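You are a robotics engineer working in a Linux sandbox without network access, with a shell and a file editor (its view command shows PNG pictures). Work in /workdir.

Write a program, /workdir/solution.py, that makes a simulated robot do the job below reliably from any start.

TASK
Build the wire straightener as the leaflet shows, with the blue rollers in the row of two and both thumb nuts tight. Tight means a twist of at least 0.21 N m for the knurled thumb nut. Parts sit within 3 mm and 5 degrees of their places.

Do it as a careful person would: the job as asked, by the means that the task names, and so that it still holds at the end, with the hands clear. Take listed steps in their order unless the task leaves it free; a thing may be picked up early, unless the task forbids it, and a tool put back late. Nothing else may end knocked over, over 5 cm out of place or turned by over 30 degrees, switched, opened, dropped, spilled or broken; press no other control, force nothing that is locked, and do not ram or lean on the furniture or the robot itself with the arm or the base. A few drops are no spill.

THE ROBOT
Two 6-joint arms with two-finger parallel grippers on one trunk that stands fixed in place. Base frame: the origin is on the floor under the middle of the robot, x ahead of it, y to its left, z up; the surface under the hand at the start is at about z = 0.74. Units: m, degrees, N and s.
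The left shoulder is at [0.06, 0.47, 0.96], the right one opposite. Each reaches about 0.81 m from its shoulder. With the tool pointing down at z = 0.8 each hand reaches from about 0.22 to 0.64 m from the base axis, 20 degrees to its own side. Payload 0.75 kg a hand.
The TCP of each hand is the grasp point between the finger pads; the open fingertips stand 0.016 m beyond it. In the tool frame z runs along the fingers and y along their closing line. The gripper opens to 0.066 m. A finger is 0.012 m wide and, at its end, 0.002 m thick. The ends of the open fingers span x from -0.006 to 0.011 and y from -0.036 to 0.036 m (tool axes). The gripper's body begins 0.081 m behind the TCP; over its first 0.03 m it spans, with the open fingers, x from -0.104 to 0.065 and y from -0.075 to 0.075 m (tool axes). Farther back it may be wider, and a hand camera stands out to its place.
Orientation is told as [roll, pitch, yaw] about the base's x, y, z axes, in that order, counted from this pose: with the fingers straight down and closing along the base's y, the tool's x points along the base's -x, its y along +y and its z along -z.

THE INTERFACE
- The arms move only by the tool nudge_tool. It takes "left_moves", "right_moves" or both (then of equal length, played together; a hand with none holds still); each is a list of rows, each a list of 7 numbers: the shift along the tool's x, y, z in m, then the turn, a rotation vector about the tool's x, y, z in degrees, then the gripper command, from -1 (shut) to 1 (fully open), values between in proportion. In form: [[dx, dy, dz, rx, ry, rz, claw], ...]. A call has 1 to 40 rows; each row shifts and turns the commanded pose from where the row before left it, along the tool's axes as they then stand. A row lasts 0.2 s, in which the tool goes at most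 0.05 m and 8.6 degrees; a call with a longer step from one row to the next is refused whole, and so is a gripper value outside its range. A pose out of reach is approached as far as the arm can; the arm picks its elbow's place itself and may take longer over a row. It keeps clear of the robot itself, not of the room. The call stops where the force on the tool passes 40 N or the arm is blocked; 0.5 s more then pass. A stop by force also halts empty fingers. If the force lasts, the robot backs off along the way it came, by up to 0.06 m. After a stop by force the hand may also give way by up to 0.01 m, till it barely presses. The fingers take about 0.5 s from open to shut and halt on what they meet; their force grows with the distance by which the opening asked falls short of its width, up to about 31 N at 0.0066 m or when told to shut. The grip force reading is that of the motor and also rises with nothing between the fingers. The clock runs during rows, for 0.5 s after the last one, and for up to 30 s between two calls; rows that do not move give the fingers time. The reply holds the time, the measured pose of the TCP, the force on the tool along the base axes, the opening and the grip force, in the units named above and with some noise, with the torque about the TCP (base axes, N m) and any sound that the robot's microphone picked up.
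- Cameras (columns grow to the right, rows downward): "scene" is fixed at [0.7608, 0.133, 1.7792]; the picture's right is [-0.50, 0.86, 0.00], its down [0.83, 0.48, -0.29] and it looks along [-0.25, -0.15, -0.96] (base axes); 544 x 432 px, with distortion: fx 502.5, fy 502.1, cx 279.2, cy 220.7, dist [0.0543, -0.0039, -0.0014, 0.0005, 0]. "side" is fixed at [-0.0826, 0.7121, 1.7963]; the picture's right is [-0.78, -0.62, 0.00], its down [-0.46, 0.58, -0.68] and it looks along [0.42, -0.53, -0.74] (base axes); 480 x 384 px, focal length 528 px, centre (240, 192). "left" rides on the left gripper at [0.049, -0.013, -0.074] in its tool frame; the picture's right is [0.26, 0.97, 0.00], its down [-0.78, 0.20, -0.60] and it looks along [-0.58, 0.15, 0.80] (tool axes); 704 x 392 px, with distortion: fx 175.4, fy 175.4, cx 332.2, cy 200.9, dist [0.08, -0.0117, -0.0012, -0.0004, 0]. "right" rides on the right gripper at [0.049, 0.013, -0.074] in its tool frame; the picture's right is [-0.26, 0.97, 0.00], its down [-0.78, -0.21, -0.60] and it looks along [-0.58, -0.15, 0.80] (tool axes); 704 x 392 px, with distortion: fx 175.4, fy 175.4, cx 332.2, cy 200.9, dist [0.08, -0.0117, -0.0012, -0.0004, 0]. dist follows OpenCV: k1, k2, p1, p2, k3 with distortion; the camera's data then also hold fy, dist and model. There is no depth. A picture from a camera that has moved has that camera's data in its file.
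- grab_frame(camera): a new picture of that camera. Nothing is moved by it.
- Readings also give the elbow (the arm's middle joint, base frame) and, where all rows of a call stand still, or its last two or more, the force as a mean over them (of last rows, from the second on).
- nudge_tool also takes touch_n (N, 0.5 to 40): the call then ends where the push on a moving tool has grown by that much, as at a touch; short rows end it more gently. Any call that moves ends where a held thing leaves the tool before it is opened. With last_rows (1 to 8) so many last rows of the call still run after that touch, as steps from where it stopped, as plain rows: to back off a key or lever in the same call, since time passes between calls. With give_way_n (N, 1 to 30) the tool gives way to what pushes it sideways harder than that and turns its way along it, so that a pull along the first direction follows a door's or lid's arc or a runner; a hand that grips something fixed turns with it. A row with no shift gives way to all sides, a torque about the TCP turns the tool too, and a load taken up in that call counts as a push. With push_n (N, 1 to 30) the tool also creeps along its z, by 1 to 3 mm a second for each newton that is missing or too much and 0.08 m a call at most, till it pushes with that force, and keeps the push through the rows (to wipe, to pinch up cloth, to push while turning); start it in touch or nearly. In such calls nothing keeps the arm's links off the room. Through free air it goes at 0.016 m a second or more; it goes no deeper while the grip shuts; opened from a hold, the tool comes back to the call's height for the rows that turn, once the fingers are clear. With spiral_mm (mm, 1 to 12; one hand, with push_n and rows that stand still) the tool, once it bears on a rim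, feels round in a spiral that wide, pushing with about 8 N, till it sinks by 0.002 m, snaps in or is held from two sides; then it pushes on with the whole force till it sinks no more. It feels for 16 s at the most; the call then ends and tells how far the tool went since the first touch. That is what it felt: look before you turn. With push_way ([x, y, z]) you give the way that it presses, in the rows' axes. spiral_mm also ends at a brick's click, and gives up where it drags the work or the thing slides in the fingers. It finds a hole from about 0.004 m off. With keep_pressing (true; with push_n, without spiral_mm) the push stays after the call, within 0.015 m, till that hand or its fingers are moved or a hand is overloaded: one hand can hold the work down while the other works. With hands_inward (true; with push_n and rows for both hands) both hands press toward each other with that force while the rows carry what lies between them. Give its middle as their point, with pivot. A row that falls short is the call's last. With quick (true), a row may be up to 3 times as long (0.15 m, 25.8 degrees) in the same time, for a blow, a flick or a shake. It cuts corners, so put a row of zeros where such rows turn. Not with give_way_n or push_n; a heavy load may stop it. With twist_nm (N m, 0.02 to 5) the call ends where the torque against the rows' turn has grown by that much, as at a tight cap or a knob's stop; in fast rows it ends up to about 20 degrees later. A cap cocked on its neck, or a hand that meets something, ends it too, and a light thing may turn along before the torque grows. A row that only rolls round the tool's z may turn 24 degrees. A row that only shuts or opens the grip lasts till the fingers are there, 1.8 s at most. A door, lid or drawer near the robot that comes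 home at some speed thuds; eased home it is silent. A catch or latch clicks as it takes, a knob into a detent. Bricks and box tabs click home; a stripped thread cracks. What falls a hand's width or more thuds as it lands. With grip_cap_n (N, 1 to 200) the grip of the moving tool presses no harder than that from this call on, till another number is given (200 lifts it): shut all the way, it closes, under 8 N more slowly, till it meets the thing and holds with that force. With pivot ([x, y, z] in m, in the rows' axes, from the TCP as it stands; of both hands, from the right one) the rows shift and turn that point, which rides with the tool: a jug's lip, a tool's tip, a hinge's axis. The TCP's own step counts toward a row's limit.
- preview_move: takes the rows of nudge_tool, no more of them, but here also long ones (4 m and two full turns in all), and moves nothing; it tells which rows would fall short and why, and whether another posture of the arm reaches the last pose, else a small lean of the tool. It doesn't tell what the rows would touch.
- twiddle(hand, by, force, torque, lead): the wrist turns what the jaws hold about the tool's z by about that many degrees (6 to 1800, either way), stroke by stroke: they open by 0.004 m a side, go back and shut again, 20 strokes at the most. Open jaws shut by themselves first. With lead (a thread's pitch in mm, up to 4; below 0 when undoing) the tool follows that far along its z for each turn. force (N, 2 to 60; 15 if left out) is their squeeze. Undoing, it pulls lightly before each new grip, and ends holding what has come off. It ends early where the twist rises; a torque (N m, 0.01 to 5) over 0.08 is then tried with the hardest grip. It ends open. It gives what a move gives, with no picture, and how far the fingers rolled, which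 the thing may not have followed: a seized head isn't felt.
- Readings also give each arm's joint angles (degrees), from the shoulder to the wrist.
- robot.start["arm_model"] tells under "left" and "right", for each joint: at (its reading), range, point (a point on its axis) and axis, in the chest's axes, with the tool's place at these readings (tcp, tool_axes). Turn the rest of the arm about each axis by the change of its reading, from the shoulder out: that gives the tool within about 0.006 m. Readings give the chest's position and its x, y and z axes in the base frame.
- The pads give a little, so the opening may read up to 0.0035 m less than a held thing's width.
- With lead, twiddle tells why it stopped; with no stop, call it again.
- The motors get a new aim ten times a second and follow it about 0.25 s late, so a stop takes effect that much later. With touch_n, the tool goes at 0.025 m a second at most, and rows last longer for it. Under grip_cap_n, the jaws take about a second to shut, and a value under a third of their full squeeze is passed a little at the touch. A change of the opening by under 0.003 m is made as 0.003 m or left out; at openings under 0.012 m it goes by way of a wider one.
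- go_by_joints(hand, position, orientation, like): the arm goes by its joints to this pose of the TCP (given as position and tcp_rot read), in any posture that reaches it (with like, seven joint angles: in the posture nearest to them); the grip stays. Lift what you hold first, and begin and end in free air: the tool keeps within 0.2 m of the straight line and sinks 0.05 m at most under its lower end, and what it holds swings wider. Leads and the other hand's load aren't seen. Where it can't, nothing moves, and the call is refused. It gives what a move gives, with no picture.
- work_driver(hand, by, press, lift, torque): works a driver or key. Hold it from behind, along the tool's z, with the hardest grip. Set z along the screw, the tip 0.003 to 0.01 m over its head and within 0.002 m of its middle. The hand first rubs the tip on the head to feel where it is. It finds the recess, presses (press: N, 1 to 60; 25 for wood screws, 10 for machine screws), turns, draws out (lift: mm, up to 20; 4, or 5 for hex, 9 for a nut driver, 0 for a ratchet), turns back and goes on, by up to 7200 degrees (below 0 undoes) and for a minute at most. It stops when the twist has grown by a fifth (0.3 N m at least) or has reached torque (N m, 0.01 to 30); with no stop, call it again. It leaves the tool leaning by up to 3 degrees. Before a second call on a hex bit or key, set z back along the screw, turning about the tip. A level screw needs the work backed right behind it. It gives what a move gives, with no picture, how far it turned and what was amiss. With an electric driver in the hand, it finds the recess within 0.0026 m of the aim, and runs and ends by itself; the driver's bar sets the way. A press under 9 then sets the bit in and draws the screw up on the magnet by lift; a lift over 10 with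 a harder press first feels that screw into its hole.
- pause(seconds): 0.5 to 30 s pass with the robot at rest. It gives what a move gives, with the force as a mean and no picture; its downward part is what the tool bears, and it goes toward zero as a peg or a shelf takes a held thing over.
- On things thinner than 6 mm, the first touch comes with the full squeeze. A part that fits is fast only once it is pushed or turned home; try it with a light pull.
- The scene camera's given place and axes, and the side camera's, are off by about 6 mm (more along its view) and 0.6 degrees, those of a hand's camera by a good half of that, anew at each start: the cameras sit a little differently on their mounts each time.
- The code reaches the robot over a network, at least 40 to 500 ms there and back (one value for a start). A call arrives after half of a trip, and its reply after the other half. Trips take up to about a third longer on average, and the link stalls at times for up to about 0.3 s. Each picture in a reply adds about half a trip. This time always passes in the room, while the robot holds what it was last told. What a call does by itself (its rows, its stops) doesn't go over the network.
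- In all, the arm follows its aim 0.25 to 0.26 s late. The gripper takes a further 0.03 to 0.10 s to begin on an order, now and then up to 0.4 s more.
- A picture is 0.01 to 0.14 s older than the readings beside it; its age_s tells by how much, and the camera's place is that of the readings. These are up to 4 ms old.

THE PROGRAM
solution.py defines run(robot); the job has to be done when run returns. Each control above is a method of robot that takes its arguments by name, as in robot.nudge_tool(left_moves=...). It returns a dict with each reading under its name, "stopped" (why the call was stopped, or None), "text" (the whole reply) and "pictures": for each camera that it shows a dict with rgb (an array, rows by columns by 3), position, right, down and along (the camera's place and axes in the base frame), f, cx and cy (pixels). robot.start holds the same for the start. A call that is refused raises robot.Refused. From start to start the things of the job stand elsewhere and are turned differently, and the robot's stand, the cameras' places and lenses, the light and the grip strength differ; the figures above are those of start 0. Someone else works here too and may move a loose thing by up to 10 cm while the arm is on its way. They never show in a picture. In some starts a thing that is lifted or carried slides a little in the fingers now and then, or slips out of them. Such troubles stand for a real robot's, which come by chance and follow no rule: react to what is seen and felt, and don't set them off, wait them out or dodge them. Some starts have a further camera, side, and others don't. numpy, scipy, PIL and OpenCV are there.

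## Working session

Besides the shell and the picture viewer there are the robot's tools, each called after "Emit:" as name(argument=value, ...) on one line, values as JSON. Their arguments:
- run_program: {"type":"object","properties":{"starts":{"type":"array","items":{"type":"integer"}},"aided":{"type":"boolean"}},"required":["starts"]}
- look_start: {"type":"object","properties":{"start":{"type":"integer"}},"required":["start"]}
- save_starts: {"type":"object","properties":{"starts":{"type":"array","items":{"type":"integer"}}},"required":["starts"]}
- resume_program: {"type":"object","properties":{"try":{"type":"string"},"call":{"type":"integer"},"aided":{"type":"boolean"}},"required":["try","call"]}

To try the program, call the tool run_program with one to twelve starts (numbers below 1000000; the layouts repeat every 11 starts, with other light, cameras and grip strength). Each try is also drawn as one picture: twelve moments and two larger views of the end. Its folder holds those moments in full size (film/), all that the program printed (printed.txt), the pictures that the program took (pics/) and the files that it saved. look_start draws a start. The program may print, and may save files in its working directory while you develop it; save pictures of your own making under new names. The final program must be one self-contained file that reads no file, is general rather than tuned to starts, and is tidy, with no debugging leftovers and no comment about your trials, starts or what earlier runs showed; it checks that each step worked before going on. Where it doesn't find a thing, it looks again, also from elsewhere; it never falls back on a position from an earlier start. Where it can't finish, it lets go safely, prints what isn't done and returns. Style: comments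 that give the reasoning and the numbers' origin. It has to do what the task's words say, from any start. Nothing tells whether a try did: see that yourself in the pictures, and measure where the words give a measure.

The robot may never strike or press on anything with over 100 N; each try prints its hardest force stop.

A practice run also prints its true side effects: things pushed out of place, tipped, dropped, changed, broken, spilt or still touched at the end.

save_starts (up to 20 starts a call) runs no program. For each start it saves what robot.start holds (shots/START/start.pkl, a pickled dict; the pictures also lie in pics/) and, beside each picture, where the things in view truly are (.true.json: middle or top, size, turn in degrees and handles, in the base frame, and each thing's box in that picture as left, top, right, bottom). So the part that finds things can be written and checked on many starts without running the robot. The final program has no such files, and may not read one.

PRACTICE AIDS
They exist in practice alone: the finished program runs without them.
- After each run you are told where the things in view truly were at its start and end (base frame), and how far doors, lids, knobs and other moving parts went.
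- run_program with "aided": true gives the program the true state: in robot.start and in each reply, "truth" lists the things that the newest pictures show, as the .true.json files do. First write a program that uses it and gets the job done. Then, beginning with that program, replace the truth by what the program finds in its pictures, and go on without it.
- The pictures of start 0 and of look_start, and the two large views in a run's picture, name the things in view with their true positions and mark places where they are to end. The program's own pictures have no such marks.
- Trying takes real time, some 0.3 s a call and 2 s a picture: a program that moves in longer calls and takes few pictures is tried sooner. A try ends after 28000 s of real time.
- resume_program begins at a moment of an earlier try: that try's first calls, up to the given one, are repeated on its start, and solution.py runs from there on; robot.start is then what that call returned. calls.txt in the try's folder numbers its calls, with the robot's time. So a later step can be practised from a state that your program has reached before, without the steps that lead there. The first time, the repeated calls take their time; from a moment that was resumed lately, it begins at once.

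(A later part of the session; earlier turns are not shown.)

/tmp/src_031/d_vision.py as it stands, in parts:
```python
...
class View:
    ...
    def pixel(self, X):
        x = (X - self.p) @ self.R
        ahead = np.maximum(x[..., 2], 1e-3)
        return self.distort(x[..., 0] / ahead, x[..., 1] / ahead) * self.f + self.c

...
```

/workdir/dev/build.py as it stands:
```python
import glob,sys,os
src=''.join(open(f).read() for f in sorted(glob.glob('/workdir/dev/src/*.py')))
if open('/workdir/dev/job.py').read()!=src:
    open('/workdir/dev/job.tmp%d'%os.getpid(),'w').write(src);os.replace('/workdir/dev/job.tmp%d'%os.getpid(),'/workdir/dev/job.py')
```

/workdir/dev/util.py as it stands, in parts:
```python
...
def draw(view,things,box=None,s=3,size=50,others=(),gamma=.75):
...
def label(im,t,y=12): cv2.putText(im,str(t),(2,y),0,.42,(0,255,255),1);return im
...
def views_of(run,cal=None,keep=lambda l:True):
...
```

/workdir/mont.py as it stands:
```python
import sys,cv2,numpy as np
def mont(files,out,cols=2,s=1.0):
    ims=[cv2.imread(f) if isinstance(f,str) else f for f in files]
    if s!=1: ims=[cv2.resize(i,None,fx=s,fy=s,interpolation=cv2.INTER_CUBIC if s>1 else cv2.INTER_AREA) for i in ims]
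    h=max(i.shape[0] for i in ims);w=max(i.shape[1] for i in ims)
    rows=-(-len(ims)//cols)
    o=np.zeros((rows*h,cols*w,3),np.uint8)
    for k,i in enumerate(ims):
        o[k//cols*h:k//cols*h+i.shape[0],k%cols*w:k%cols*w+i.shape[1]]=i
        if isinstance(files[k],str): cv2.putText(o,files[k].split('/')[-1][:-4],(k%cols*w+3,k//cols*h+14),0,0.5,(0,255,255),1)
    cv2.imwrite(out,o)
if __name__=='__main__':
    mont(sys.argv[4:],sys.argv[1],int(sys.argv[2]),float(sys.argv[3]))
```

```bash
cd /workdir/dev; tail -c +29001 src/h_build.py; cat src/i_run.py
```

```text
"""The part on or over that seat, or None, and by how much it is too high.

        It looks from three sides, unless the part is expected and looks well from where the hand is.
        """
        # Half way between how well the edges fit a part on the seat and one beside it; steel on the base shows least.
        enough = 0.43 if place.kind == 'axle' else 0.52
        view = arm.look()
        base = expected and self.sight(view, 'base')
        if base:
            part, high = self.on_seat(place, base, [view])
            if part.score > enough + 0.05 and (high < 0.004 or place.kind == 'nut'):
                return part, high
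        for lost in (False, True):
            if lost:
                self.find_base_again()
            views = self.look_from(arm, self.base.world(place.p), 0.15, (-35, 30, -40), (0, 35, 0), (35, 30, 40))
            if any([self.sight(view, 'base') for view in views]):
                break
        part, high = self.on_seat(place, self.base, [each.place(self.cal) for each in views or [view]])
        return part if part.score > enough else None, high

    def take_stock(self, arm, place, expected=True):
        """Count a part as fitted if the pictures have it on that seat; stuck higher up, it is loose. Gives the part."""
        part, high = self.inspect(arm, place, expected)
        self.fitted = [other for other in self.fitted if norm(other.p - place.p) > 0]
        if part and (high < 0.004 or place.kind == 'nut'):
            self.fitted.append(place)
            self.loose = [other for other in self.loose if norm(other.p - part.p) > 0.008]
        elif part:
            part.score, part.sure = part.score + 1, True
            self.loose = [other for other in self.loose if norm(other.p - part.p) > 0.008] + [part]
        if place.kind == 'nut':
            # Drawing one end of the plate down may ease the other, so the first nut is tested again.
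            self.to_tighten = [other for other in self.fitted[::-1] if other.kind == 'nut']
        return part

    def check_place(self, place):
        arm = self.nearest_arm(self.base.p)
        arm.open_to(0.066)
        return self.take_stock(arm, place, expected=False)

    def audit(self, place):
        """A seat that gave trouble may be taken already, or what belongs under it may be out of place."""
        if not self.check_place(place) and not self.strays():
            for part in list(self.fitted):
                if part.kind in UNDER[place.kind] and (place.kind == 'plate' or norm((part.p - place.p)[:2]) < 0.01):
                    self.check_place(part)

    # ------------------------------------------------------------------------ the nuts

    def start_nut(self, arm, seat, R):
        """Press the nut on the stud's point and turn it, so that the thread has it when it is let go."""
        rim = SEATS['nut'][1][0]
        # Near its shoulder the arm is stiffer, by the square of the lever, and would push the nut up through the fingers.
        depth = 0.011 * min(norm((seat.p - SHOULDER[arm.side])[:2]) / 0.54, 1) ** 2
        for step in SIDE_STEPS[:6]:
            self.press(arm, seat.p + step, R, rim, depth)
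            arm.roll(2 * SWING, 10, twist_nm=0.15)
            self.note('started', (arm.load.p - seat.p) * 1e3, arm.held.p * 1e3, depth * 1e3, arm.stopped[:60])
            # The chamfers and that much of a turn let it down by over 3 mm.
            if arm.load.p[2] - seat.p[2] < rim - 0.0015:
                return True
            arm.roll(-SWING - arm.wrist, 15)
        return False

    def reach_for_nut(self, arm, place):
        """Look at the nut on that seat and bring the open fingers round it. Gives it."""
        seat = place.carried(self.base.p, self.base.R)
        arm.open_to(WIDE)
        self.travel(arm, seat.p + 0.055 * EZ, upright_over(arm.side, seat.p, 0))
        nut, _ = self.inspect(arm, place)
        if not nut:
            self.to_check.append(place)
            raise Miss('the thumb nut did not stay on its post', seat.p)
        R = upright_over(arm.side, nut.p, 0)
        self.travel(arm, nut.p + 0.03 * EZ, R)
        arm.line(nut.p - R @ PAD, R, 0.008)
        return nut

    def stroke(self, arm, place, start, angle, step, **stop):
        """Grip the nut with the wrist at `start` degrees, turn it and let go. Tells whether `stop` ended the turn.

        The fingertips reach 2 mm past the knurl. It lies 2 mm off the wrist's axis toward the pads' middle,
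        since a slipping hand rolls off it to the side that it began on.
        """
        nut, grasp = self.in_hand or self.reach_for_nut(arm, place), np.array([0.002, 0, 0.0135])
        arm.settle(nut.p - arm.pose[1] @ grasp, arm.pose[1], 0.004, 1)
        arm.roll(start - arm.wrist, 23)
        R = upright_over(arm.side, nut.p, start)
        arm.line(nut.p - R @ grasp, R, 0.008)
        arm.settle(nut.p - R @ grasp, R, 0.001, 4)
        arm.grip(0, grip_cap_n=self.grip_cap)
        if abs(arm.gap - GRIP['nut'][0]) > 0.005:
            arm.grip(WIDE)
            raise Miss('the thumb nut was not between the fingers', nut.p)
        if arm.squeeze < 27:            # a weak gripper needs all that it has to pass the twist test
            self.grip_cap = 200
        began = arm.pose[0]
        reached = arm.roll(angle, step, **stop)
        self.note('stroke', stop, reached, arm.wrist - start, (began - nut.p + R @ grasp) @ R * 1e3, (arm.pose[0] - began) @ R * 1e3, arm.gap * 1e3, self.robot.last[arm.side + '_torque'][2], self.robot.last[arm.side + '_grip_force'])
        # A hand that has strayed by 5 mm may have taken the base along, and has to look again.
        drop = np.clip(self.base.own(nut.p)[2] - place.p[2], 0, PITCH * (arm.wrist - start) / 360)
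        self.in_hand = nut.raised(-drop) if norm(arm.pose[0] - began) < 0.005 else None
        arm.let_go(WIDE)
        return reached

    def screw_down(self, place):
        """Run the nut down in long strokes, then tighten it in short ones until the pads slip on it."""
        seat, self.in_hand = place.carried(self.base.p, self.base.R), None
        arm = min(self.arms.values(), key=lambda arm: (arm.side == 'left')
                  + reach_cost(arm.side, seat.p + 0.013 * EZ, upright_over(arm.side, seat.p, -SWING), 0.04))
        # The 8 mm of thread take seven such strokes.
        for _ in range(0 if place in self.tested else 10):
            if self.stroke(arm, place, -SWING, 2 * SWING, 15, twist_nm=0.12):
                break
        # How much the pads hold depends on how they meet the knurl, so each stroke begins at another angle.
        starts = itertools.count(-60, 10)
        tight = any(self.stroke(arm, place, next(starts), 30, 2, twist_nm=TESTED) for _ in range(8))
        # A stop makes the wrist spring back a little: end on strokes without one.
        for _ in range(4):
            self.stroke(arm, place, next(starts), 35, 3)
        arm.line(arm.pose[0] + 0.045 * EZ, arm.pose[1], 0.012)
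        nut, high = self.inspect(arm, place)
        if tight and nut and high < 0.004:
            self.to_tighten.remove(place)
            self.tested.append(place)


def run(robot):
    builder = Builder(robot)
    try:
        builder.survey()
        builder.build()
    except (Trouble, Miss, robot.Refused) as trouble:
        print(f'Stopped: {trouble}.')
    builder.finish()
```

```bash
cd /workdir; for s in 82 95; do echo "=== $s"; grep -v ' sight \| part \|towing\|== cp' runs/031_start$s/notes.txt | cut -c1-170 | tail -62; done
```

```text
=== 82
487 t867 seated bush [-0.3 -0.3  2.3] 1.19 0.73 0.12
487 t867 plan white [ 592.5 -427.2  766.2] 1.15 True 1.05 right -0.00 True
490 t879 again white [ 591.8 -425.5  767.9] [-0.7  1.7  1.7] 1.13 0.91 0.87
494 t885 gripped 35 33 [-0.5 -0.1 -1.2]
496 t890 hold 0.73 [-0.6 -0.1  2.3] [-0.2 -0.4 -0. ]
496 t890 hover [ 4.9 -0.7 -1.8] 0.65
500 t896 peck 26 [-0.1 -0.1 28.1] [-0.  -0.9 16.5]
505 t902 peck 17.00 [ 0.7  1.1 20.6] [0.8 1.3 7.6]
506 t904 down [1.3 1.4 0.1]
510 t909 seated white [ 0.1 -0.1  0.1] 0.56 0.71 0.07
510 t909 plan white [ 447.7 -359.8  748.3] 1.49 True 1.07 right -0.00 True
512 t914 again white [ 446.7 -358.5  749.4] [-1.   1.3  1.2] 1.40 0.89 0.84
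516 t920 gripped 35 33 [-0.4 -0.3 -0.6]
518 t924 hold 0.73 [ 0.3 -0.1  1.3] [ 0.2  0.9 -0. ]
518 t924 hover [3.1 3.6 3.6] 0.13
523 t932 peck 26 [ 1.   0.4 29.7] [ 0.2 -0.2 15.3]
528 t939 peck 17.00 [ 1.7  1.5 20.7] [ 2.7  1.8 14.5]
533 t946 peck 17.00 [-0.9 -1.4 20.8] [1.6 1.  6.6]
534 t948 down [ 1.7  2.  -0.8]
538 t952 seated white [ 0.1 -0.4 -0.2] 0.89 0.72 -0.04
538 t952 plan white [ 495.2 -189.6  748. ] 0.63 True 1.07 right -0.00 True
540 t955 again white [ 494.6 -189.   748.5] [-0.7  0.6  0.6] 0.72 0.86 0.68
543 t960 gripped 35 33 [-0.1  0.6 -1.5]
545 t964 hold 0.69 [-0.2 -0.1  0.9] [ 0.5  0.2 -0. ]
545 t964 hover [-1.7  1.8  2.1] 0.68
   CHAOS 546 white of 6 4 [ 312.  -138.8  796.2]
546 t966 MISS the white roller slipped out of the fingers [ 312.  -138.8  796.2]
553 t973 seated white [-0.7 -1.2  6.8] 1.38 0.35 -0.01
560 t980 seated bush [ 0.2  0.5 -0.1] 1.39 0.31 0.17
574 t992 plan white [ 277.2 -143.9  765.9] 0.26 False 7.21 right -0.00 False
587 t1025 seated bush [0.  0.3 0.9] 0.92 0.32 0.19
637 t1097 plan bush [ 325.6 -114.   792.2] 93 False 1.54 right -47 True
643 t1116 plan white [ 297.8 -193.8  772.5] 12.74 False 6.04 right 12.00 False
656 t1138 seated bush [0.3 0.6 0.5] 1.40 0.34 0.19
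706 t1211 plan white [ 290.1 -130.2  775.8] 90 False 7.16 right 63 False
712 t1250 plan white [ 312.3 -141.8  774.8] 36 True 6.19 right -36 False
714 t1258 again white [ 313.1 -141.3  782.7] [0.8 0.5 7.9] 33 0.73 -0.10
734 t1287 plan bush [ 524.6 -477.9  771.5] 29 False 1.54 right -0.00 True
740 t1325 again nut [ 538.  -483.3  765.7] [-0.6  1.   0.4] 0.39 0.87 0.72
747 t1335 seated bush [0.2 0.4 0.2] 0.97 0.33 0.16
797 t1408 plan bush [ 272.1 -153.6  768. ] 95 False 20 right -90 False
803 t1446 plan white [ 292.5 -129.9  775.8] 90 False 6.77 right -115 False
809 t1456 plan bush [ 286.1 -146.1  771.9] 61 True 1.30 right -47 True
811 t1470 again bush [ 283.6 -154.4  772.2] [-2.5 -8.3  0.3] 63 0.45 0.14
838 t1536 seated bush [0.3 0.5 0.5] 1.16 0.34 0.17
STOPPED no further bush was found cent call last):
  File "/workdir/dev/frozen/devjob.py", line 63, in devrun
    w.build()
    ~~~~~~~^^
  File "/workdir/dev/frozen/job.py", line 2031, in build
    self.next_move()
    ~~~~~~~~~~~~~~^^
  File "/workdir/dev/frozen/job.py", line 2056, in next_move
    self.fit(self.open_places()[0])
    ~~~~~~~~^^^^^^^^^^^^^^^^^^^^^^^
  File "/workdir/dev/frozen/job.py", line 2091, in fit
    self.search(place.kind)
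    ~~~~~~~~~~~^^^^^^^^^^^^
  File "/workdir/dev/frozen/job.py", line 1707, in search
    raise Trouble(f'no further {NAME[kind]} was found')
job.Trouble: no further bush was found

=== 95
409 t766 peck 29 [-1.8  0.4 33.1] [ 1.  -1.1 20.3]
414 t774 peck 20 [-0.3  0.5 21.2] [-1.2  1.  11.8]
415 t776 down [-1.1  0.8  2.7]
416 t778 down [-1.1  0.3  0.5]
420 t783 seated bush [-0.6  0.6  0.8] 1.15 0.72 0.23
420 t783 plan bush [570.5 241.5 767.7] 0.39 True 1.12 left -36 True
422 t792 again bush [568.8 242.9 768.6] [-1.6  1.4  1. ] 0.62 0.81 0.46
426 t798 gripped 14.70 19.70 [-0.8 -0.9  0.7]
428 t803 hold 0.62 [ 0.5  0.3 -0.5] [0.  1.3 0. ]
428 t803 hover [-0.7 -1.7 -0.2] 0.92
433 t812 peck 29 [ 0.1 -1.5 32.1] [-1.5  0.8 14. ]
434 t814 down [-0.8  0.5  0.2]
438 t819 seated bush [-0.4  0.6  0.5] 0.99 0.70 0.22
438 t819 plan bush [420.7 150.9 749.7] 0.44 True 0.62 left 24 True
440 t827 again bush [419.1 151.9 750.5] [-1.6  1.   0.8] 0.41 0.77 0.69
445 t835 gripped 14.70 20 [ 0.7  0.7 -0.1]
447 t840 hold 0.72 [2.3 0.2 1.6] [ 0.2 -0.2 -0.1]
447 t840 hover [2.4 0.9 4.4] 0.93
452 t848 peck 29 [-0.1  0.1 32.2] [-0.1  0.  16.8]
457 t856 peck 20 [-0.3  0.9 22.2] [-0.8  1.6 10.5]
458 t858 down [-0.8  0.7  2. ]
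459 t860 down [-0.6  0.5  2.2]
460 t862 down [ 0.3 -0.8  1.9]
464 t867 seated bush [-0.5  0.3  1.4] 0.98 0.74 0.73
464 t867 plan bush [639.9 104.5 749.7] 0.59 True 1.81 left 36 True
466 t872 again bush [639.1 105.2 750.2] [-0.8  0.7  0.5] 0.64 0.75 0.87
472 t881 gripped 15.00 21 [1.8 0.4 1.4]
474 t885 hold 0.74 [0.1 0.3 0.1] [-0.   3.3  0. ]
474 t885 hover [ 1.6 -0.5  0.7] 3.43
479 t894 peck 29 [ 0.  -0.6 33. ] [-0.   0.4 18.9]
483 t900 peck 20 [-0.5 -0.3 23. ] [-0.5  0.8  9.8]
484 t903 down [0.1 0.3 0.5]
488 t908 seated bush [-0.1 -0.1  0.1] 0.24 0.77 0.80
488 t908 plan white [ 443.  -231.5  766.2] 1.35 True 0.86 right -0.00 True
491 t918 again white [ 440.9 -230.2  768.6] [-2.   1.2  2.4] 1.23 0.89 0.85
494 t924 gripped 35 19.70 [-0.7 -0.5 -0.5]
496 t928 hold 0.63 [-0.3 -0.1  2.4] [ 0.2 -0.1  0. ]
496 t928 hover [-0.6 -0.2 -1.6] 0.28
   CHAOS 498 white of 3 2 [ 417.9 -102.1  801.1]
498 t932 MISS the white roller slipped out of the fingers [ 417.9 -102.1  801.1]
505 t939 seated white [-1.1 -0.9  8.9] 0.81 0.31 -0.02
512 t948 seated bush [0.6 0.4 0.5] 0.51 0.32 0.17
526 t962 again blue [ 389.6 -214.   747.7] [-1.7  0.1 -0.2] 0.38 0.94 0.83
526 t962 plan white [ 420.6 -107.1  774.5] 35 False 6.11 right -20 False
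539 t1018 seated bush [ 0.4  0.2 -0.7] 0.83 0.32 0.12
STOPPED no further bush was found cent call last):
  File "/workdir/dev/frozen/devjob.py", line 63, in devrun
    w.build()
    ~~~~~~~^^
  File "/workdir/dev/frozen/job.py", line 2031, in build
    self.next_move()
    ~~~~~~~~~~~~~~^^
  File "/workdir/dev/frozen/job.py", line 2056, in next_move
    self.fit(self.open_places()[0])
    ~~~~~~~~^^^^^^^^^^^^^^^^^^^^^^^
  File "/workdir/dev/frozen/job.py", line 2091, in fit
    self.search(place.kind)
    ~~~~~~~~~~~^^^^^^^^^^^^
  File "/workdir/dev/frozen/job.py", line 1707, in search
    raise Trouble(f'no further {NAME[kind]} was found')
job.Trouble: no further bush was found
```

```bash
cd /workdir; ls runs/031_start82 runs/031_start82/pics | head -30; ls runs/031_start82/pics | sed -n '1,400p' | tr '\n' ' ' | cut -c1-3000; cat dev/util.py; cat dev/u7.py
```

```text
runs/031_start82:
calls.txt
cp117.pkl
cp164.pkl
cp187.pkl
cp193.pkl
cp209.pkl
cp215.pkl
cp223.pkl
cp240.pkl
cp246.pkl
cp252.pkl
cp254.pkl
cp260.pkl
cp266.pkl
cp295.pkl
cp298.pkl
cp306.pkl
cp312.pkl
cp333.pkl
cp356.pkl
cp379.pkl
cp397.pkl
cp403.pkl
cp441.pkl
cp447.pkl
cp449.pkl
cp455.pkl
cp462.pkl
cp487.pkl
000_left.json 000_left.png 000_right.json 000_right.png 000_scene.json 000_scene.png 000_side.json 000_side.png 004_scene.json 004_scene.png 007_right.json 007_right.png 009_right.json 009_right.png 012_right.json 012_right.png 014_right.json 014_right.png 017_right.json 017_right.png 020_right.json 020_right.png 022_right.json 022_right.png 025_right.json 025_right.png 027_right.json 027_right.png 029_right.json 029_right.png 032_right.json 032_right.png 034_right.json 034_right.png 036_right.json 036_right.png 039_right.json 039_right.png 041_right.json 041_right.png 043_right.json 043_right.png 046_right.json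 046_right.png 048_right.json 048_right.png 050_right.json 050_right.png 054_left.json 054_left.png 057_left.json 057_left.png 059_left.json 059_left.png 062_left.json 062_left.png 064_left.json 064_left.png 067_left.json 067_left.png 069_left.json 069_left.png 071_left.json 071_left.png 074_left.json 074_left.png 076_left.json 076_left.png 078_left.json 078_left.png 081_left.json 081_left.png 083_left.json 083_left.png 085_left.json 085_left.png 088_left.json 088_left.png 090_left.json 090_left.png 092_left.json 092_left.png 096_right.json 096_right.png 1002_left.json 1002_left.png 1004_left.json 1004_left.png 1006_left.json 1006_left.png 1008_left.json 1008_left.png 1010_left.json 1010_left.png 1012_left.json 1012_left.png 1014_left.json 1014_left.png 1017_left.json 1017_left.png 1019_left.json 1019_left.png 1021_left.json 1021_left.png 1023_left.json 1023_left.png 1025_left.json 1025_left.png 1028_right.json 1028_right.png 1030_right.json 1030_right.png 1032_right.json 1032_right.png 1034_right.json 1034_right.png 1036_right.json 1036_right.png 1038_right.json 1038_right.png 1040_right.json 1040_right.png 1042_right.json 1042_right.png 1044_right.json 1044_right.png 1046_right.json 1046_right.png 1048_right.json 1048_right.png 1050_right.json 1050_right.png 116_scene.json 116_scene.png 118_right.json 118_right.png 120_right.json 120_right.png 123_right.json 123_right.png 125_right.json 125_right.png 127_right.json 127_right.png 131_left.json 131_left.png 133_left.json 133_left.png 136_left.json 136_left.png 138_left.json 138_left.png 140_left.json 140_left.png 144_right.json 144_right.png 170_scene.json 170_scene.png 172_right.json 172_right.png 174_right.json 174_right.png 176_right.json 176_right.png 179_right.json 179_right.png 181_right.json 181_right.png 184_left.json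 184_left.png 187_left.json 187_left.png 189_left.json 189_left.png 191_left.json 191_left.png 193_left.json 193_left.png 196_left.json 196_left.png 202_left.json 202_left.png 219_left.json 219_left.png 221_left.json 221_left.png 223_left.json 223_left.png 225_left.json 225_left.png 227_left.json 227_left.png 232_left.json 232_left.png 242_left.json 242_left.png 244_left.json 244_left.png 247_left.json 247_left.png 249_left.json 249_left.png 251_left.json 251_left.png 253_left.json 253_left.png 255_left.json 255_left.png 258_left.json 258_left.png 260_left.json 260_lef
import os,sys,json,glob,pickle,time
sys.path.insert(0,'/workdir');sys.path.insert(0,'/workdir/dev')
import build
from job import *
from mont import mont
np.set_printoptions(suppress=True,linewidth=200,precision=2)
def picture(png):
    d=json.load(open(png[:-4]+'.json'));d['rgb']=cv2.imread(png)[...,::-1].copy();return d
def draw(view,things,box=None,s=3,size=50,others=(),gamma=.75):
    if box is None:
        u=view.pixel(things[0].p).astype(int);box=(u[0]-size,u[1]-size,u[0]+size,u[1]+size)
    M=np.array([[s,0,-box[0]*s],[0,s,-box[1]*s]],float)
    im=cv2.warpAffine(np.ascontiguousarray(view.rgb[...,::-1]),M,(int((box[2]-box[0])*s),int((box[3]-box[1])*s)),flags=cv2.INTER_CUBIC)
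    im=(255*(im/255.)**gamma).astype(np.uint8)
    for t in things:
        X,T=visible_edges(t,view,others)
        for u in (view.pixel(X)-box[:2])*s:
            if 0<=u[0]<im.shape[1]-1 and 0<=u[1]<im.shape[0]-1: im[int(u[1]):int(u[1])+2,int(u[0]):int(u[0])+2]=(255,0,255)
    return im
def label(im,t,y=12): cv2.putText(im,str(t),(2,y),0,.42,(0,255,255),1);return im
def old_views(run,pkl):
    import core
    old=pickle.load(open(pkl,'rb'))[0];cal=Calibration();cal.x,cal.P=old.x.copy(),old.P.copy();cal.x[[12,40]]+=.001
    L=[l for l in pickle.load(open(f'/workdir/runs/{run}/log.pkl','rb')) if l['kind']=='pic']
    F=sorted(f for f in glob.glob(f'/workdir/runs/{run}/pics/*.png') if not os.path.basename(f).startswith('000'))[-len(L):]
    V=[]
    for l,f in zip(L,F):
        v=View(picture(f),l['side'],l['gap']).place(cal);v.tag,v.name,v.truth=l['tag'],os.path.basename(f)[:3],l['truth'];V.append(v)
    return cal,V
import devjob
from devjob import load
np.set_printoptions(suppress=True,linewidth=200,precision=1)
class Off:
    n=0;t=0
def views_of(run,cal=None,keep=lambda l:True):
    L=pickle.load(open(f'/workdir/runs/{run}/log.pkl','rb'));F=sorted(f for f in glob.glob(f'/workdir/runs/{run}/pics/*.png') if not os.path.basename(f).startswith('000') and f.endswith(('left.png','right.png')));F.sort(key=lambda f:int(os.path.basename(f).split('_')[0]))
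    V=[]
    for l,f in zip(L,F[-len(L):]):
        if not keep(l): continue
        c=cal
        if c is None: c=Calibration();c.x=l['x']
        v=View(picture(f),l['side'],l['gap']).place(c);v.n,v.truth,v.file,v.logged=l['n'],l['truth'],f,l;V.append(v)
    return V
KIND={'steel axle':'axle','flanged bronze bush':'bush','white guide roller':'white','blue guide roller':'blue','straightener base':'base'}
STARTS=[11,1,13,3,26,27,6,29,8,9,10]
from util import *
Workplace.note=lambda s,*a:print('   ',*map(devjob.fmt,a))
for run,cp,ns in (('030_start81',556,(560,562)),('030_start82',648,(652,654)),('030_start91',653,(657,659))):
    print(run);w=load(f'/workdir/runs/{run}/cp{cp}.pkl');w.robot=Off;w.doubted=[]
    F=[f for f in sorted(glob.glob(f'/workdir/runs/{run}/pics/*scene.png'),key=lambda f:int(os.path.basename(f).split('_')[0]))]
    print([os.path.basename(f) for f in F])
    V=views_of(run,w.cal,keep=lambda l:l['n'] in ns)
    k=int(os.path.basename(V[0].file).split('_')[0]);f=[f for f in F if int(os.path.basename(f).split('_')[0])<k][-1]
    w.overhead_views=lambda:iter([[View(picture(f))]]);w.look_from=lambda *a:V
    t=time.time();w.search('plate');print('t',time.time()-t)
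    pl=w.loose[-1];print(w.base.p*1e3,deg(azimuth(w.base.R[:,0])),w.base.distance(np.r_[pl.p[:2],.75])*1e3,w.plan([pl]).cost)
    t=time.time();tw=w.plan_tow(pl);print('t',time.time()-t)
    w.cal.set_mark('base',tw[3][-1],.001,.1)
    p=w.plan([pl],w.open_places()[0].carried(w.base.p,w.base.R));print(' after',p.cost,p.side,p.direct,w.base.distance(np.r_[pl.p[:2],.75])*1e3)
w=load('/workdir/runs/030_start80/cp301.pkl');ax=[p for p in w.loose if p.kind=='axle'][0];w.robot=Off
tw=w.plan_tow(ax);w.cal.set_mark('base',tw[3][-1],.001,.1);p=w.plan([ax],w.open_places()[0].carried(w.base.p,w.base.R));print(' after',p.cost,p.side,p.direct,w.base.distance(np.r_[ax.p[:2],.75])*1e3)
```

```bash
cd /workdir; for s in 84 81; do echo "=== $s"; grep -v ' sight \| part \|towing\|== cp' runs/031_start$s/notes.txt | cut -c1-170 | grep -v '^ *File\|^    ' | tail -70; done
```

```text
=== 84
440 t740 peck 17.00 [-0.6  0.7 20.3] [-1.  -0.9  5.4]
441 t742 down [-0.6 -0.1  0. ]
445 t746 seated white [-0.9 -0.4  1.7] 0.59 0.65 -0.17
445 t746 plan blue [ 396.5 -214.4  747.9] 0.25 True 1.64 right -20 True
447 t750 again blue [ 396.6 -214.4  747.2] [ 0.1 -0.  -0.7] 0.24 0.94 0.77
449 t754 gripped 35 32 [-1.6  0.1  1.2]
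451 t759 hold 0.89 [ 1.5 -0.  -0.5] [-0.2  1.5 -0.1]
451 t759 hover [ 0.  -0.1  1.3] 1.34
456 t767 peck 26 [-0.6  1.3 28.7] [ 0.1 -0.2 14.6]
458 t771 peck 17.00 [ 0.4  0.2 19.9] [-0.5 -1.   4.8]
459 t772 down [ 0.1 -0.9 -0.9]
463 t776 seated blue [ 0.3 -0.5  0.6] 0.37 0.87 0.78
463 t776 plan blue [ 543.7 -299.1  766.2] 1.14 True 1.68 right -0.00 True
465 t781 again blue [ 542.4 -300.   766.7] [-1.3 -0.9  0.5] 1.23 0.88 0.86
469 t787 gripped 35 33 [-0.2  0.8  0.1]
471 t792 hold 0.76 [-0.8 -0.4  2.1] [-0.  0.  0.]
471 t792 hover [ 0.7 -0.3 -2.7] 0.04
476 t800 peck 26 [ 0.5  1.8 29.8] [-0.2 -0.3 14.4]
478 t804 peck 17.00 [ 0.4  0.2 20.8] [-1.2 -1.3  4.7]
479 t805 down [-0.8 -0.8 -1.6]
483 t810 seated blue [-0.3 -0.2  0. ] 1.57 0.87 0.80
483 t810 plan plate [ 608.  -330.8  769.9] 2.20 True 0.33 right -0.00 True
485 t815 again plate [ 608.6 -325.8  772.2] [0.6 5.  2.3] 1.91 0.91 0.98
487 t820 gripped 52 33 [-0.5 -0.8 -0.8]
489 t824 hold 0.88 [-1.4 -0.5  3.1] [-0.7  0.4 -0. ]
489 t824 hover [ 0.7 -0.4 -3.3] 0.61
   CHAOS 495 plate hook 3.4 0 [ 363.2 -115.9  806.1]
495 t832 MISS the top plate slipped out of the fingers [ 363.2 -115.9  806.1]
501 t842 plate [ 364.7 -115.8  797.6] 5.14 1.88
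508 t849 seated plate [ 0.   0.1 18.9] 1.05 0.24 0.76
522 t861 again plate [ 364.5 -115.7  797.2] [-0.3  0.2 -0.4] 5.90 0.92 0.96
522 t861 plan plate [ 364.7 -115.8  797.6] 5.14 True 0.06 right -0.00 True
524 t864 again plate [ 365.  -115.9  795.5] [ 0.2 -0.1 -2.1] 6.29 0.91 0.97
528 t870 gripped 52 33 [ 1.  -0.3 -0. ]
533 t877 peck 9.00 [-0.3 -0.2 10. ] [-0.6  0.2  2.2]
534 t878 down [-0.4  0.5  2.1]
535 t880 down [0.2 0.8 1.9]
536 t882 down [0.3 0.9 1.9]
540 t887 seated plate [ 0.7 -0.3  0.3] 0.66 0.91 0.98
540 t887 plan nut [ 489.  -426.5  765.3] 0.20 True 1.87 right -0.00 True
542 t890 again nut [ 488.8 -427.   765.9] [-0.2 -0.5  0.6] 0.23 0.91 0.63
544 t894 gripped 27 33 [ 0.3 -0.2 -0.5]
546 t901 hold 0.82 [ 0.4 -0.3  1.3] [ 0.   1.1 -0. ]
546 t901 hover [ 0.9 -0.   0.7] 0.93
551 t910 peck 11.00 [-0.  -0.3 13. ] [-0.1  0.3 10. ]
552 t916 started [-0.5  0.1  9. ] [ 2.  -0.3 11.8] 11.00 
556 t921 seated nut [ 0.2 -0.5  8.1] 0.58 0.91 0.87
558 t926 seated nut [0.1 0.2 8.6] 1.57 0.91 0.78
567 t943 stroke {'twist_nm': 0.12} False 282 [ 0.5 -0.1 -0.3] [0.9 1.2 0.8] 27 0.05 26
573 t956 stroke {'twist_nm': 0.12} False 282 [ 0.   0.3 -0.8] [1.2 1.3 0.8] 26 0.04 33
583 t974 stroke {'twist_nm': 0.12} False 282 [-0.1 -0.1  1. ] [1.5 1.9 0.8] 26 0.04 33
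591 t989 stroke {'twist_nm': 0.12} False 282 [ 0.3  0.5 -0.4] [1.1 1.3 1.2] 27 0.06 33
598 t1002 stroke {'twist_nm': 0.12} False 282 [-0.   0.4  0.1] [1.5 2.4 0.9] 27 0.07 33
608 t1020 stroke {'twist_nm': 0.12} False 282 [ 0.2  1.  -0.9] [1.3 1.6 1. ] 27 0.09 34
616 t1034 stroke {'twist_nm': 0.12} True 220 [ 0.6  1.1 -0.4] [1.6 0.1 0.4] 26 -0.17 33
622 t1043 stroke {'twist_nm': 0.23} True 9.50 [ 0.7  0.2 -0.7] [ 0.1 -0.2 -0. ] 26 -0.03 33
632 t1056 stroke {} False 36 [-0.2  0.6 -1. ] [ 0.4 -1.9 -0. ] 27 0.30 33
640 t1068 stroke {} False 37 [-0.1  0.2  0.3] [ 0.4 -1.6 -0.1] 27 0.31 33
646 t1076 stroke {} False 37 [-0.4  0.2 -0.1] [ 0.8 -1.8 -0.1] 27 0.28 33
652 t1086 stroke {} False 36 [-0.7 -0.  -0.3] [ 1.2 -1.5  0.1] 27 0.42 33
656 t1090 seated nut [-0.1 -0.3  2.6] 0.64 0.85 0.75
656 t1090 plan nut [ 478.2 -367.2  765.4] 0.40 True 1.87 right -0.00 True
658 t1093 again nut [ 477.8 -366.8  766.5] [-0.4  0.4  1.1] 0.46 0.91 0.61
661 t1098 gripped 26 33 [ 0.2 -0.1 -1.1]
   CHAOS 662 nut of 32 28 [ 258.2 -172.6  818. ]
662 t1105 MISS the thumb nut slipped out of the fingers [ 258.2 -172.6  818. ]
683 t1127 seated nut [-0.3  0.1  0.2] 0.10 0.14 0.03
STOPPED no further thumb nut was found call last):
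job.Trouble: no further thumb nut was found

=== 81
516 t887 hold 0.75 [-0.5 -0.2  1.4] [ 0.2 -0.9  0. ]
516 t887 hover [ 0.1 -1.1  2.9] 1.18
521 t895 peck 26 [-0.4 -0.2 27.2] [ 0.7 -0.1 16.4]
525 t900 peck 17.00 [-0.1  0.3 19.8] [ 0.4 -1.1  5.2]
526 t902 down [ 0.4 -1.  -0.8]
530 t906 seated blue [-0.2  0.1  0.2] 0.81 0.75 0.81
530 t906 plan plate [ 609.3 -293.6  771.8] 1.75 True 0.45 right 12.00 True
532 t911 again plate [ 611.4 -292.   771.4] [ 2.1  1.6 -0.4] 1.26 0.91 0.98
536 t918 gripped 52 21 [-0.3  0.3 -1.2]
   CHAOS 537 plate of 18 11 [340.3 -55.8 822.1]
537 t921 MISS the top plate slipped out of the fingers [340.3 -55.8 822.1]
543 t932 plate [ 444.8 -103.1  755.8] 6.19 1.91
557 t944 again plate [ 444.7 -102.9  756.5] [-0.1  0.1  0.7] 6.37 0.94 0.94
557 t944 plan plate [ 444.8 -103.1  755.8] 6.19 True 0.13 right -0.00 True
559 t947 again plate [ 444.8 -102.5  757.3] [0.  0.6 1.5] 6.67 0.93 0.98
565 t955 gripped 52 21 [-1.6  0.4 -0.5]
567 t958 hold 0.87 [ 0.6 -0.1  0.5] [-0.5 -0.2  0.3]
567 t958 hover [ 0.6  1.2 -1.2] 0.35
   CHAOS 568 plate of 8 5 [276.6 -55.3 815. ]
568 t961 MISS the top plate slipped out of the fingers [276.6 -55.3 815. ]
574 t972 plate [342.1 -25.1 749.6] 2.90 1.50
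574 t972 plate [342.7 -51.  745.2] 0.37 1.91
581 t979 seated plate [-0.1 -0.  16.2] 0.56 0.12 -0.23
588 t986 seated white [-1.  -0.1  0.8] 1.64 0.68 0.22
595 t993 seated white [-0.7  0.2  0.4] 1.95 0.70 0.31
602 t1000 seated white [-0.4 -0.1  0.5] 1.46 0.70 0.32
609 t1007 seated blue [-0.6  0.2  0.5] 0.96 0.83 0.86
616 t1015 seated blue [-0.4  0.4  0.2] 1.26 0.83 0.84
630 t1026 again plate [342.7 -51.1 744.5] [ 0.  -0.1 -0.7] 0.49 0.94 0.96
630 t1026 plan plate [342.7 -51.  745.2] 0.37 True inf None None None
630 t1026 MISS the top plate is out of reach [342.7 -51.  745.2]
644 t1038 again plate [342.7 -51.3 744.8] [-0.1 -0.2 -0.4] 0.70 0.94 0.95
644 t1038 plan plate [342.7 -51.  745.2] 0.37 False inf None None None
648 t1043 plate [342.3 -51.2 745.2] 0.89 1.91
648 t1043 plan plate [342.3 -51.2 745.2] 0.89 True inf None None None
648 t1043 MISS the top plate is out of reach [342.3 -51.2 745.2]
662 t1056 again plate [342.4 -51.2 744.9] [ 0.1  0.  -0.3] 0.18 0.94 0.94
662 t1056 plan plate [342.3 -51.2 745.2] 0.89 False inf None None None
666 t1060 plate [342.5 -51.2 745.3] 0.93 1.90
666 t1060 plan plate [342.5 -51.2 745.3] 0.93 True inf None None None
666 t1060 MISS the top plate is out of reach [342.5 -51.2 745.3]
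680 t1074 again plate [342.7 -51.3 745. ] [ 0.3 -0.2 -0.4] 0.68 0.94 0.95
680 t1074 plan plate [342.5 -51.2 745.3] 0.93 False inf None None None
684 t1078 plate [342.4 -51.1 745.4] 0.96 1.91
684 t1078 plan plate [342.4 -51.1 745.4] 0.96 True inf None None None
684 t1078 MISS the top plate is out of reach [342.4 -51.1 745.4]
698 t1091 again plate [342.5 -51.3 744.8] [ 0.1 -0.1 -0.7] 0.07 0.94 0.96
698 t1091 plan plate [342.4 -51.1 745.4] 0.96 False inf None None None
702 t1096 plate [342.2 -51.4 745.4] 0.99 1.90
702 t1096 plan plate [342.2 -51.4 745.4] 0.99 True inf None None None
702 t1096 MISS the top plate is out of reach [342.2 -51.4 745.4]
716 t1108 again plate [342.5 -51.2 744.6] [ 0.3  0.2 -0.8] 0.35 0.94 0.95
716 t1108 plan plate [342.2 -51.4 745.4] 0.99 False inf None None None
720 t1113 plate [342.4 -51.3 745.3] 0.84 1.92
720 t1113 plan plate [342.4 -51.3 745.3] 0.84 True inf None None None
720 t1113 MISS the top plate is out of reach [342.4 -51.3 745.3]
734 t1126 again plate [342.6 -51.2 744.7] [ 0.2  0.1 -0.7] 0.06 0.94 0.93
734 t1126 plan plate [342.4 -51.3 745.3] 0.84 False inf None None None
738 t1130 plate [342.3 -51.1 745. ] 0.88 1.91
738 t1130 plan plate [342.3 -51.1 745. ] 0.88 True inf None None None
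738 t1130 MISS the top plate is out of reach [342.3 -51.1 745. ]
752 t1143 again plate [342.6 -51.1 744.8] [ 0.3 -0.  -0.2] 0.29 0.94 0.94
752 t1143 plan plate [342.3 -51.1 745. ] 0.88 False inf None None None
756 t1148 plate [342.2 -51.9 746.2] 0.95 1.89
756 t1148 plan plate [342.2 -51.9 746.2] 0.95 True inf None None None
756 t1148 MISS the top plate is out of reach [342.2 -51.9 746.2]
770 t1161 again plate [342.8 -51.1 744.5] [ 0.6  0.8 -1.7] 0.13 0.93 0.96
770 t1161 plan plate [342.2 -51.9 746.2] 0.95 False inf None None None
774 t1166 plate [342.4 -51.3 745.6] 0.85 1.90
```

```bash
cd /workdir/dev; cat > u10.py <<'EOF'
from util import *
ims=[]
for run,cp,lo,hi,p in (('031_start82',None,547,560,(.309,-.144,.786)),('031_start95',None,499,512,(.412,-.102,.786)),('031_start84',None,663,683,(.258,-.172,.77))):
    V=views_of(run,keep=lambda l:lo<=l['n']<=hi)
    print(run,[v.n for v in V])
    for v in V[:6]:
        u=v.pixel(np.array(p)).astype(int)
        ims.append(label(draw(v,[],box=(u[0]-50,u[1]-50,u[0]+50,u[1]+50),s=3),f'{run} {v.n}'))
    while len(ims)%6: ims.append(np.zeros_like(ims[0]))
cv2.imwrite('/workdir/v/u10.png',np.vstack([np.hstack(ims[i:i+6]) for i in range(0,len(ims),6)]))
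EOF
python3 u10.py; cat src/d_vision.py | sed -n '/^def quality/,$p'
```

```text
031_start82 [547, 549, 551, 553, 554, 556, 558, 560]
031_start95 [499, 501, 503, 505, 506, 508, 510, 512]
031_start84 [664, 666, 668, 670, 672, 674, 676, 677, 679, 681, 683]
def quality(thing, views, others=()):
    """The mean agreement of the edges, and by how much the colour inside exceeds that around; 1 at best."""
    got, most = np.zeros(3), np.full(3, 1e-9)
    for view in views:
        u, _, directions, colours = template(thing, view, others, 29)
        if len(u):
            edges, like = agreement(view, thing.kind, 0.6, u, directions)
            telling, faces = sample(view.telling + 0.4 * (view.free - view.telling), u)[len(edges):], colours > 0
            got += edges.sum(), like[faces].sum(), like[~faces].sum()
            most += len(edges), telling[faces].sum(), telling[~faces].sum()
    edges, inside, around = got / most
    return edges, (inside - around) / 2


def credit(part, views, others=()):
    """How far the views bear a part out: over 0.7 if it is there."""
    edges, colour = quality(part, views, others)
    bushes = [other for other in others if other.kind == 'bush']
    if part.kind == 'white' and part.p[2] > DECK and any(bush.distance(part.p) < 0.025 for bush in bushes):
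        return max(edges + colour, 1.35 * edges)        # on the assembly it has no colour of its own
    # A glare takes the colour of a metal part; the two kinds of roller differ by nothing else.
    return edges + colour if colour > 0.15 or edges > 0.8 and part.kind not in SYMMETRIC else 0


def locate(thing, views, prior, others=()):
    """fit_edges from the best of many random moves, where `prior` is too wide for the edges alone."""
    draws = np.random.default_rng(0).multivariate_normal(np.zeros(6), prior, 1500)
    scatter = max(np.median(norm(view.moves(thing.world(thing.shape.skin[::7]), thing.p)[1] @ draws[:20].T, axis=1))
                  for view in views)
    starts, spans = [np.zeros(6)], [3, 2, 2]
    if scatter > 2:
        sigma = 1.5 if scatter < 8 else 3.0
        scores = np.concatenate([match(thing, views, part, sigma, others) for part in np.split(1.3 * draws, 3)])
        starts += list(1.3 * draws[np.argsort(-scores)[:2 if scatter < 8 else 6]])
        spans = [4, 3, 2, 2] if scatter < 8 else [8, 6, 4, 3, 2, 2]
    fits = [fit_edges(thing, views, prior, spans, others, x) for x in starts]
    return max(fits, key=lambda fit: fit.met - surprise(fit.x, prior) / 2)


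# ============================================================================ finding things

CELL = 0.003
TOP = lattice(np.arange(0.19, 0.85, CELL), np.arange(-0.66, 0.66, CELL), [0.0])[:, :, 0]     # the table in cells


def best_place(patches, yaws, allowed=True):
    """Where a pattern fits best. A patch is a map and its rectangles (x0, x1, y0, y1, weight)."""
    best = (-np.inf,)
    reach = np.arange(-75, 76) * CELL
    for yaw in rad(yaws):
        x, y = np.moveaxis(lattice(reach, reach) @ rz(yaw)[:2, :2], -1, 0)
        score = 0
        for image, *rectangles in patches:
            inside = [((x0 < x) & (x < x1) & (y0 < y) & (y < y1), w) for x0, x1, y0, y1, w in rectangles]
            kernel = sum(mask * w / mask.sum() for mask, w in inside)
            score = score + cv2.filter2D(image, -1, kernel.astype(np.float32), borderType=cv2.BORDER_CONSTANT)
        score = np.where(allowed, score, -9)
        k = np.unravel_index(score.argmax(), score.shape)
        best = max(best, (score[k], yaw, k), key=lambda entry: entry[0])
    return best[0], TOP[best[2]], rz(best[1])


def framed(a, b, rim=0.015):
    """Rectangles that weigh the mean inside half sizes a, b against the mean of a rim around."""
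    share = a * b / ((a + rim) * (b + rim) - a * b)
    return (-a, a, -b, b, 1 + share), (-a - rim, a + rim, -b - rim, b + rim, -1 - share)


def mosaic(views, image_of, z, hiding=()):
    """The mean of the views' images on the level z, from above; 0 where none shows it."""
    total, weights = 0, 1e-3
    for view in views:
        rays = TOP + z * EZ - view.p
        u = view.pixel(view.p + rays)
        weight = sample(view.free, u) * (norm(rays, axis=2) < 0.3 if view.side else True)
        for thing in hiding:
            weight[weight > 0] = thing.depth(view.p, rays[weight > 0]) > 1
        total, weights = total + weight * sample(np.float32(image_of(view)), u), weights + weight
    return np.float32(total / weights)


def right_way_round(thing, views, others=()):
    """The base and the plate look the same after half a turn, but for their holes."""
    return max((thing, thing.at(thing.p, thing.R @ rz(np.pi))), key=lambda either: quality(either, views, others)[0])


def find_base(views, trays, hiding):
    """The base is neither mat nor tray, and mostly the brightest thing on the table."""
    bare = np.min([tray.distance(TOP + DECK * EZ) for tray in trays], 0) > 0.003
    solid = mosaic(views, lambda view: np.minimum(-view.likeness('mat'), ramp(view.tint()[2], -0.6, 0.4)), DECK, hiding)
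    bright = mosaic(views, lambda view: ramp(view.tint()[2], 0.2, 0.4), DECK, hiding)
    image = np.where(bare, np.minimum(solid, (solid + bright) / 2), -1)
    score, p, R = best_place([(image, *framed(.108, .038))], range(0, 180, 4), (abs(TOP[..., 1]) < 0.27) & (TOP[..., 0] < 0.7))
    return Thing('base', p + DECK * EZ, R).scored(score / 2)


def find_plate(views, hiding, z=PLATE_ON_BATTENS):
    red = mosaic(views, lambda view: view.likeness('plate'), z, hiding)
    score, p, R = best_place([(red, *framed(.108, .026))], range(0, 180, 4), TOP[..., 0] < 0.7)
    return Thing('plate', p + z * EZ, R).scored(score / 2)


def find_leaflet(views):
    """The leaflet leans back by 28 degrees; its lower edge is where paper meets mat."""
    solid = mosaic(views, lambda view: -view.likeness('mat'), TABLE)
    paper = np.minimum(solid, mosaic(views, lambda view: ramp(view.tint()[2], -0.3, -0.1), TABLE))
    ends = (0, .012, -.25, -.21, -.2), (0, .012, .21, .25, -.2)
    score, p, R = best_place([(paper, (0, .012, -.21, .21, .7), (0, .05, -.19, .19, .3)),
                              (solid, (-.02, 0, -.21, .21, -.6), *ends)], range(-30, 31, 2), TOP[..., 0] > 0.6)
    return Thing('leaflet', p + TABLE * EZ, R @ ry(rad(28))).scored(score / 2)


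def find_tray(views, side, hiding):
    solid = mosaic(views, lambda view: -view.likeness('mat'), DECK, hiding)
    dark = np.minimum(solid, mosaic(views, lambda view: ramp(view.tint()[2], 0.3, 0.1), DECK, hiding))
    score, p, R = best_place([(dark, (-.1, .1, -.13, .13, 1)), (solid, *framed(.1, .13))], range(-20, 21, 2),
                             (-SIGN[side] * TOP[..., 1] > 0.1) & (TOP[..., 0] > 0.32))
    return Thing('tray', p + DECK * EZ, R).scored(score / 3)


def find_cloth(views, hiding):
    """Whatever is yellow over more than a nut's width, as a heap up to 45 mm high; a list of one or none."""
    yellow = np.uint8(blur(mosaic(views, lambda view: view.likeness('cloth'), DECK, hiding), 1.5) > 0) * (TOP[..., 1] < 0)
    core = cv2.morphologyEx(yellow, cv2.MORPH_OPEN, np.ones((13, 13), np.uint8))
    for _ in range(12):                 # take in its corners again
        core = cv2.dilate(core, None) & yellow
    inward = cv2.distanceTransform(core, cv2.DIST_L2, 3)[::4, ::4] * CELL
    heap, heights = TOP[::4, ::4][inward > 0], np.minimum(0.012 + 1.5 * inward[inward > 0], 0.045)
    if len(heap) == 0:
        return []
    middle = heap.mean(0)
    shape = Shape([(x, y, 0, height, .009) for (x, y, _), height in zip(heap - middle, heights)], step=0.02)
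    return [Thing('cloth', middle + TABLE * EZ, shape=shape)]


def seeds(kind, views, open_ground, heights):
    """Places where the views agree on a spot of that kind's colour, best first."""
    radius = {'axle': 0.007, 'bush': 0.01}.get(kind, 0.016)
    away = norm(lattice(*[np.arange(-12, 13) * CELL] * 2), axis=2)
    disc, ring = away < radius, (away > SHAPES[kind].radius + 0.003) & (away < SHAPES[kind].radius + 0.012)
    votes = [mosaic(views, lambda view: 0.5 + blur(view.likeness(kind), 1.5) / 2, z) for z in heights]
    vote = cv2.filter2D(np.dstack(votes), -1, np.float32(disc / disc.sum() - 0.8 * ring / ring.sum())).max(2) * open_ground
    peaks = (vote > 0.15) & (vote >= cv2.dilate(vote, np.ones((9, 9), np.uint8)))
    return TOP[peaks][np.argsort(-vote[peaks])]


def best_views(p, views, others=(), count=3):
    """The nearest views that show the surroundings of p."""
    X = p + lattice(*[[-0.012, 0.012]] * 2, [0.0]).reshape(-1, 3)

    def worth(view):
        shown = sample(view.free, view.pixel(X)) > 0
        for other in others:
            shown &= other.depth(view.p, X - view.p) > 0.9
        return shown.mean() ** 2 / norm(view.p - p)

    return [view for view in sorted(views, key=worth, reverse=True)[:count] if worth(view) > 1.5]


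# The tilts (degrees) at which a part rests on a flat top, and those at which it may lean on an edge.
RESTING = {'axle': (0, 99), 'bush': (0, 100, 180), 'white': (0, 90), 'blue': (0, 90), 'nut': (0, 90, 180)}
LEANING = {'axle': (30, 55, 75, 120), 'bush': (30, 60, 130), 'white': (20, 42, 65), 'blue': (20, 42, 65), 'nut': (25, 55, 135)}
SYMMETRIC = ('white', 'blue')


def identify(kind, seed, views, levels, misfit, others=(), reach=0.012):
    """The pose of a part of that kind near `seed` that fits the views best, resting on one of the levels.

    `misfit` tells by how many metres a pose goes against gravity or into other things.
    """
    steps = np.linspace(-reach, reach, 11)
    moves = np.pad(lattice(steps, steps).reshape(-1, 2), ((0, 0), (0, 4)))
    fits = []
    # A pose with fewer freedoms is the likelier one at an equal fit.
    for tilts, bonus in ((RESTING[kind][:1], 0.12), (RESTING[kind][1:], 0.06), (LEANING[kind], 0)):
        guesses = []
        for level in levels:
            for tilt in tilts:
                count = 1 if tilt % 180 == 0 else int(4 + 16 * np.sin(rad(tilt)))
                for yaw in np.arange(count) * 2 * np.pi / count:
                    part = Thing(kind, seed, rz(yaw) @ ry(rad(tilt))).resting_on(level)
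                    scores = match(part, views, moves, 1.5, others)
                    guesses.append((scores.max(), part.nudged(moves[scores.argmax()])))
        for _, part in sorted(guesses, key=lambda guess: -guess[0])[:len(levels) if tilts == (0,) else 4]:
            prior = spread(0.003, 0.001, 0.5, 0.5) if part.upright else spread(0.004, 0.002, 8, 8)
            part = part.nudged(fit_edges(part, views, prior, [3, 3, 2, 2], others).x)
            fits.append((bonus + match(part, views, np.zeros((1, 6)), 0.6, others, 29)[0] - 50 * misfit(part), part))
        part = max(fits, key=lambda fit: fit[0])[1]
        part.score = credit(part, views, others) - 50 * misfit(part)
        if part.score > 1.2 and quality(part, views, others)[0] > 0.7:
            break
    return part
```

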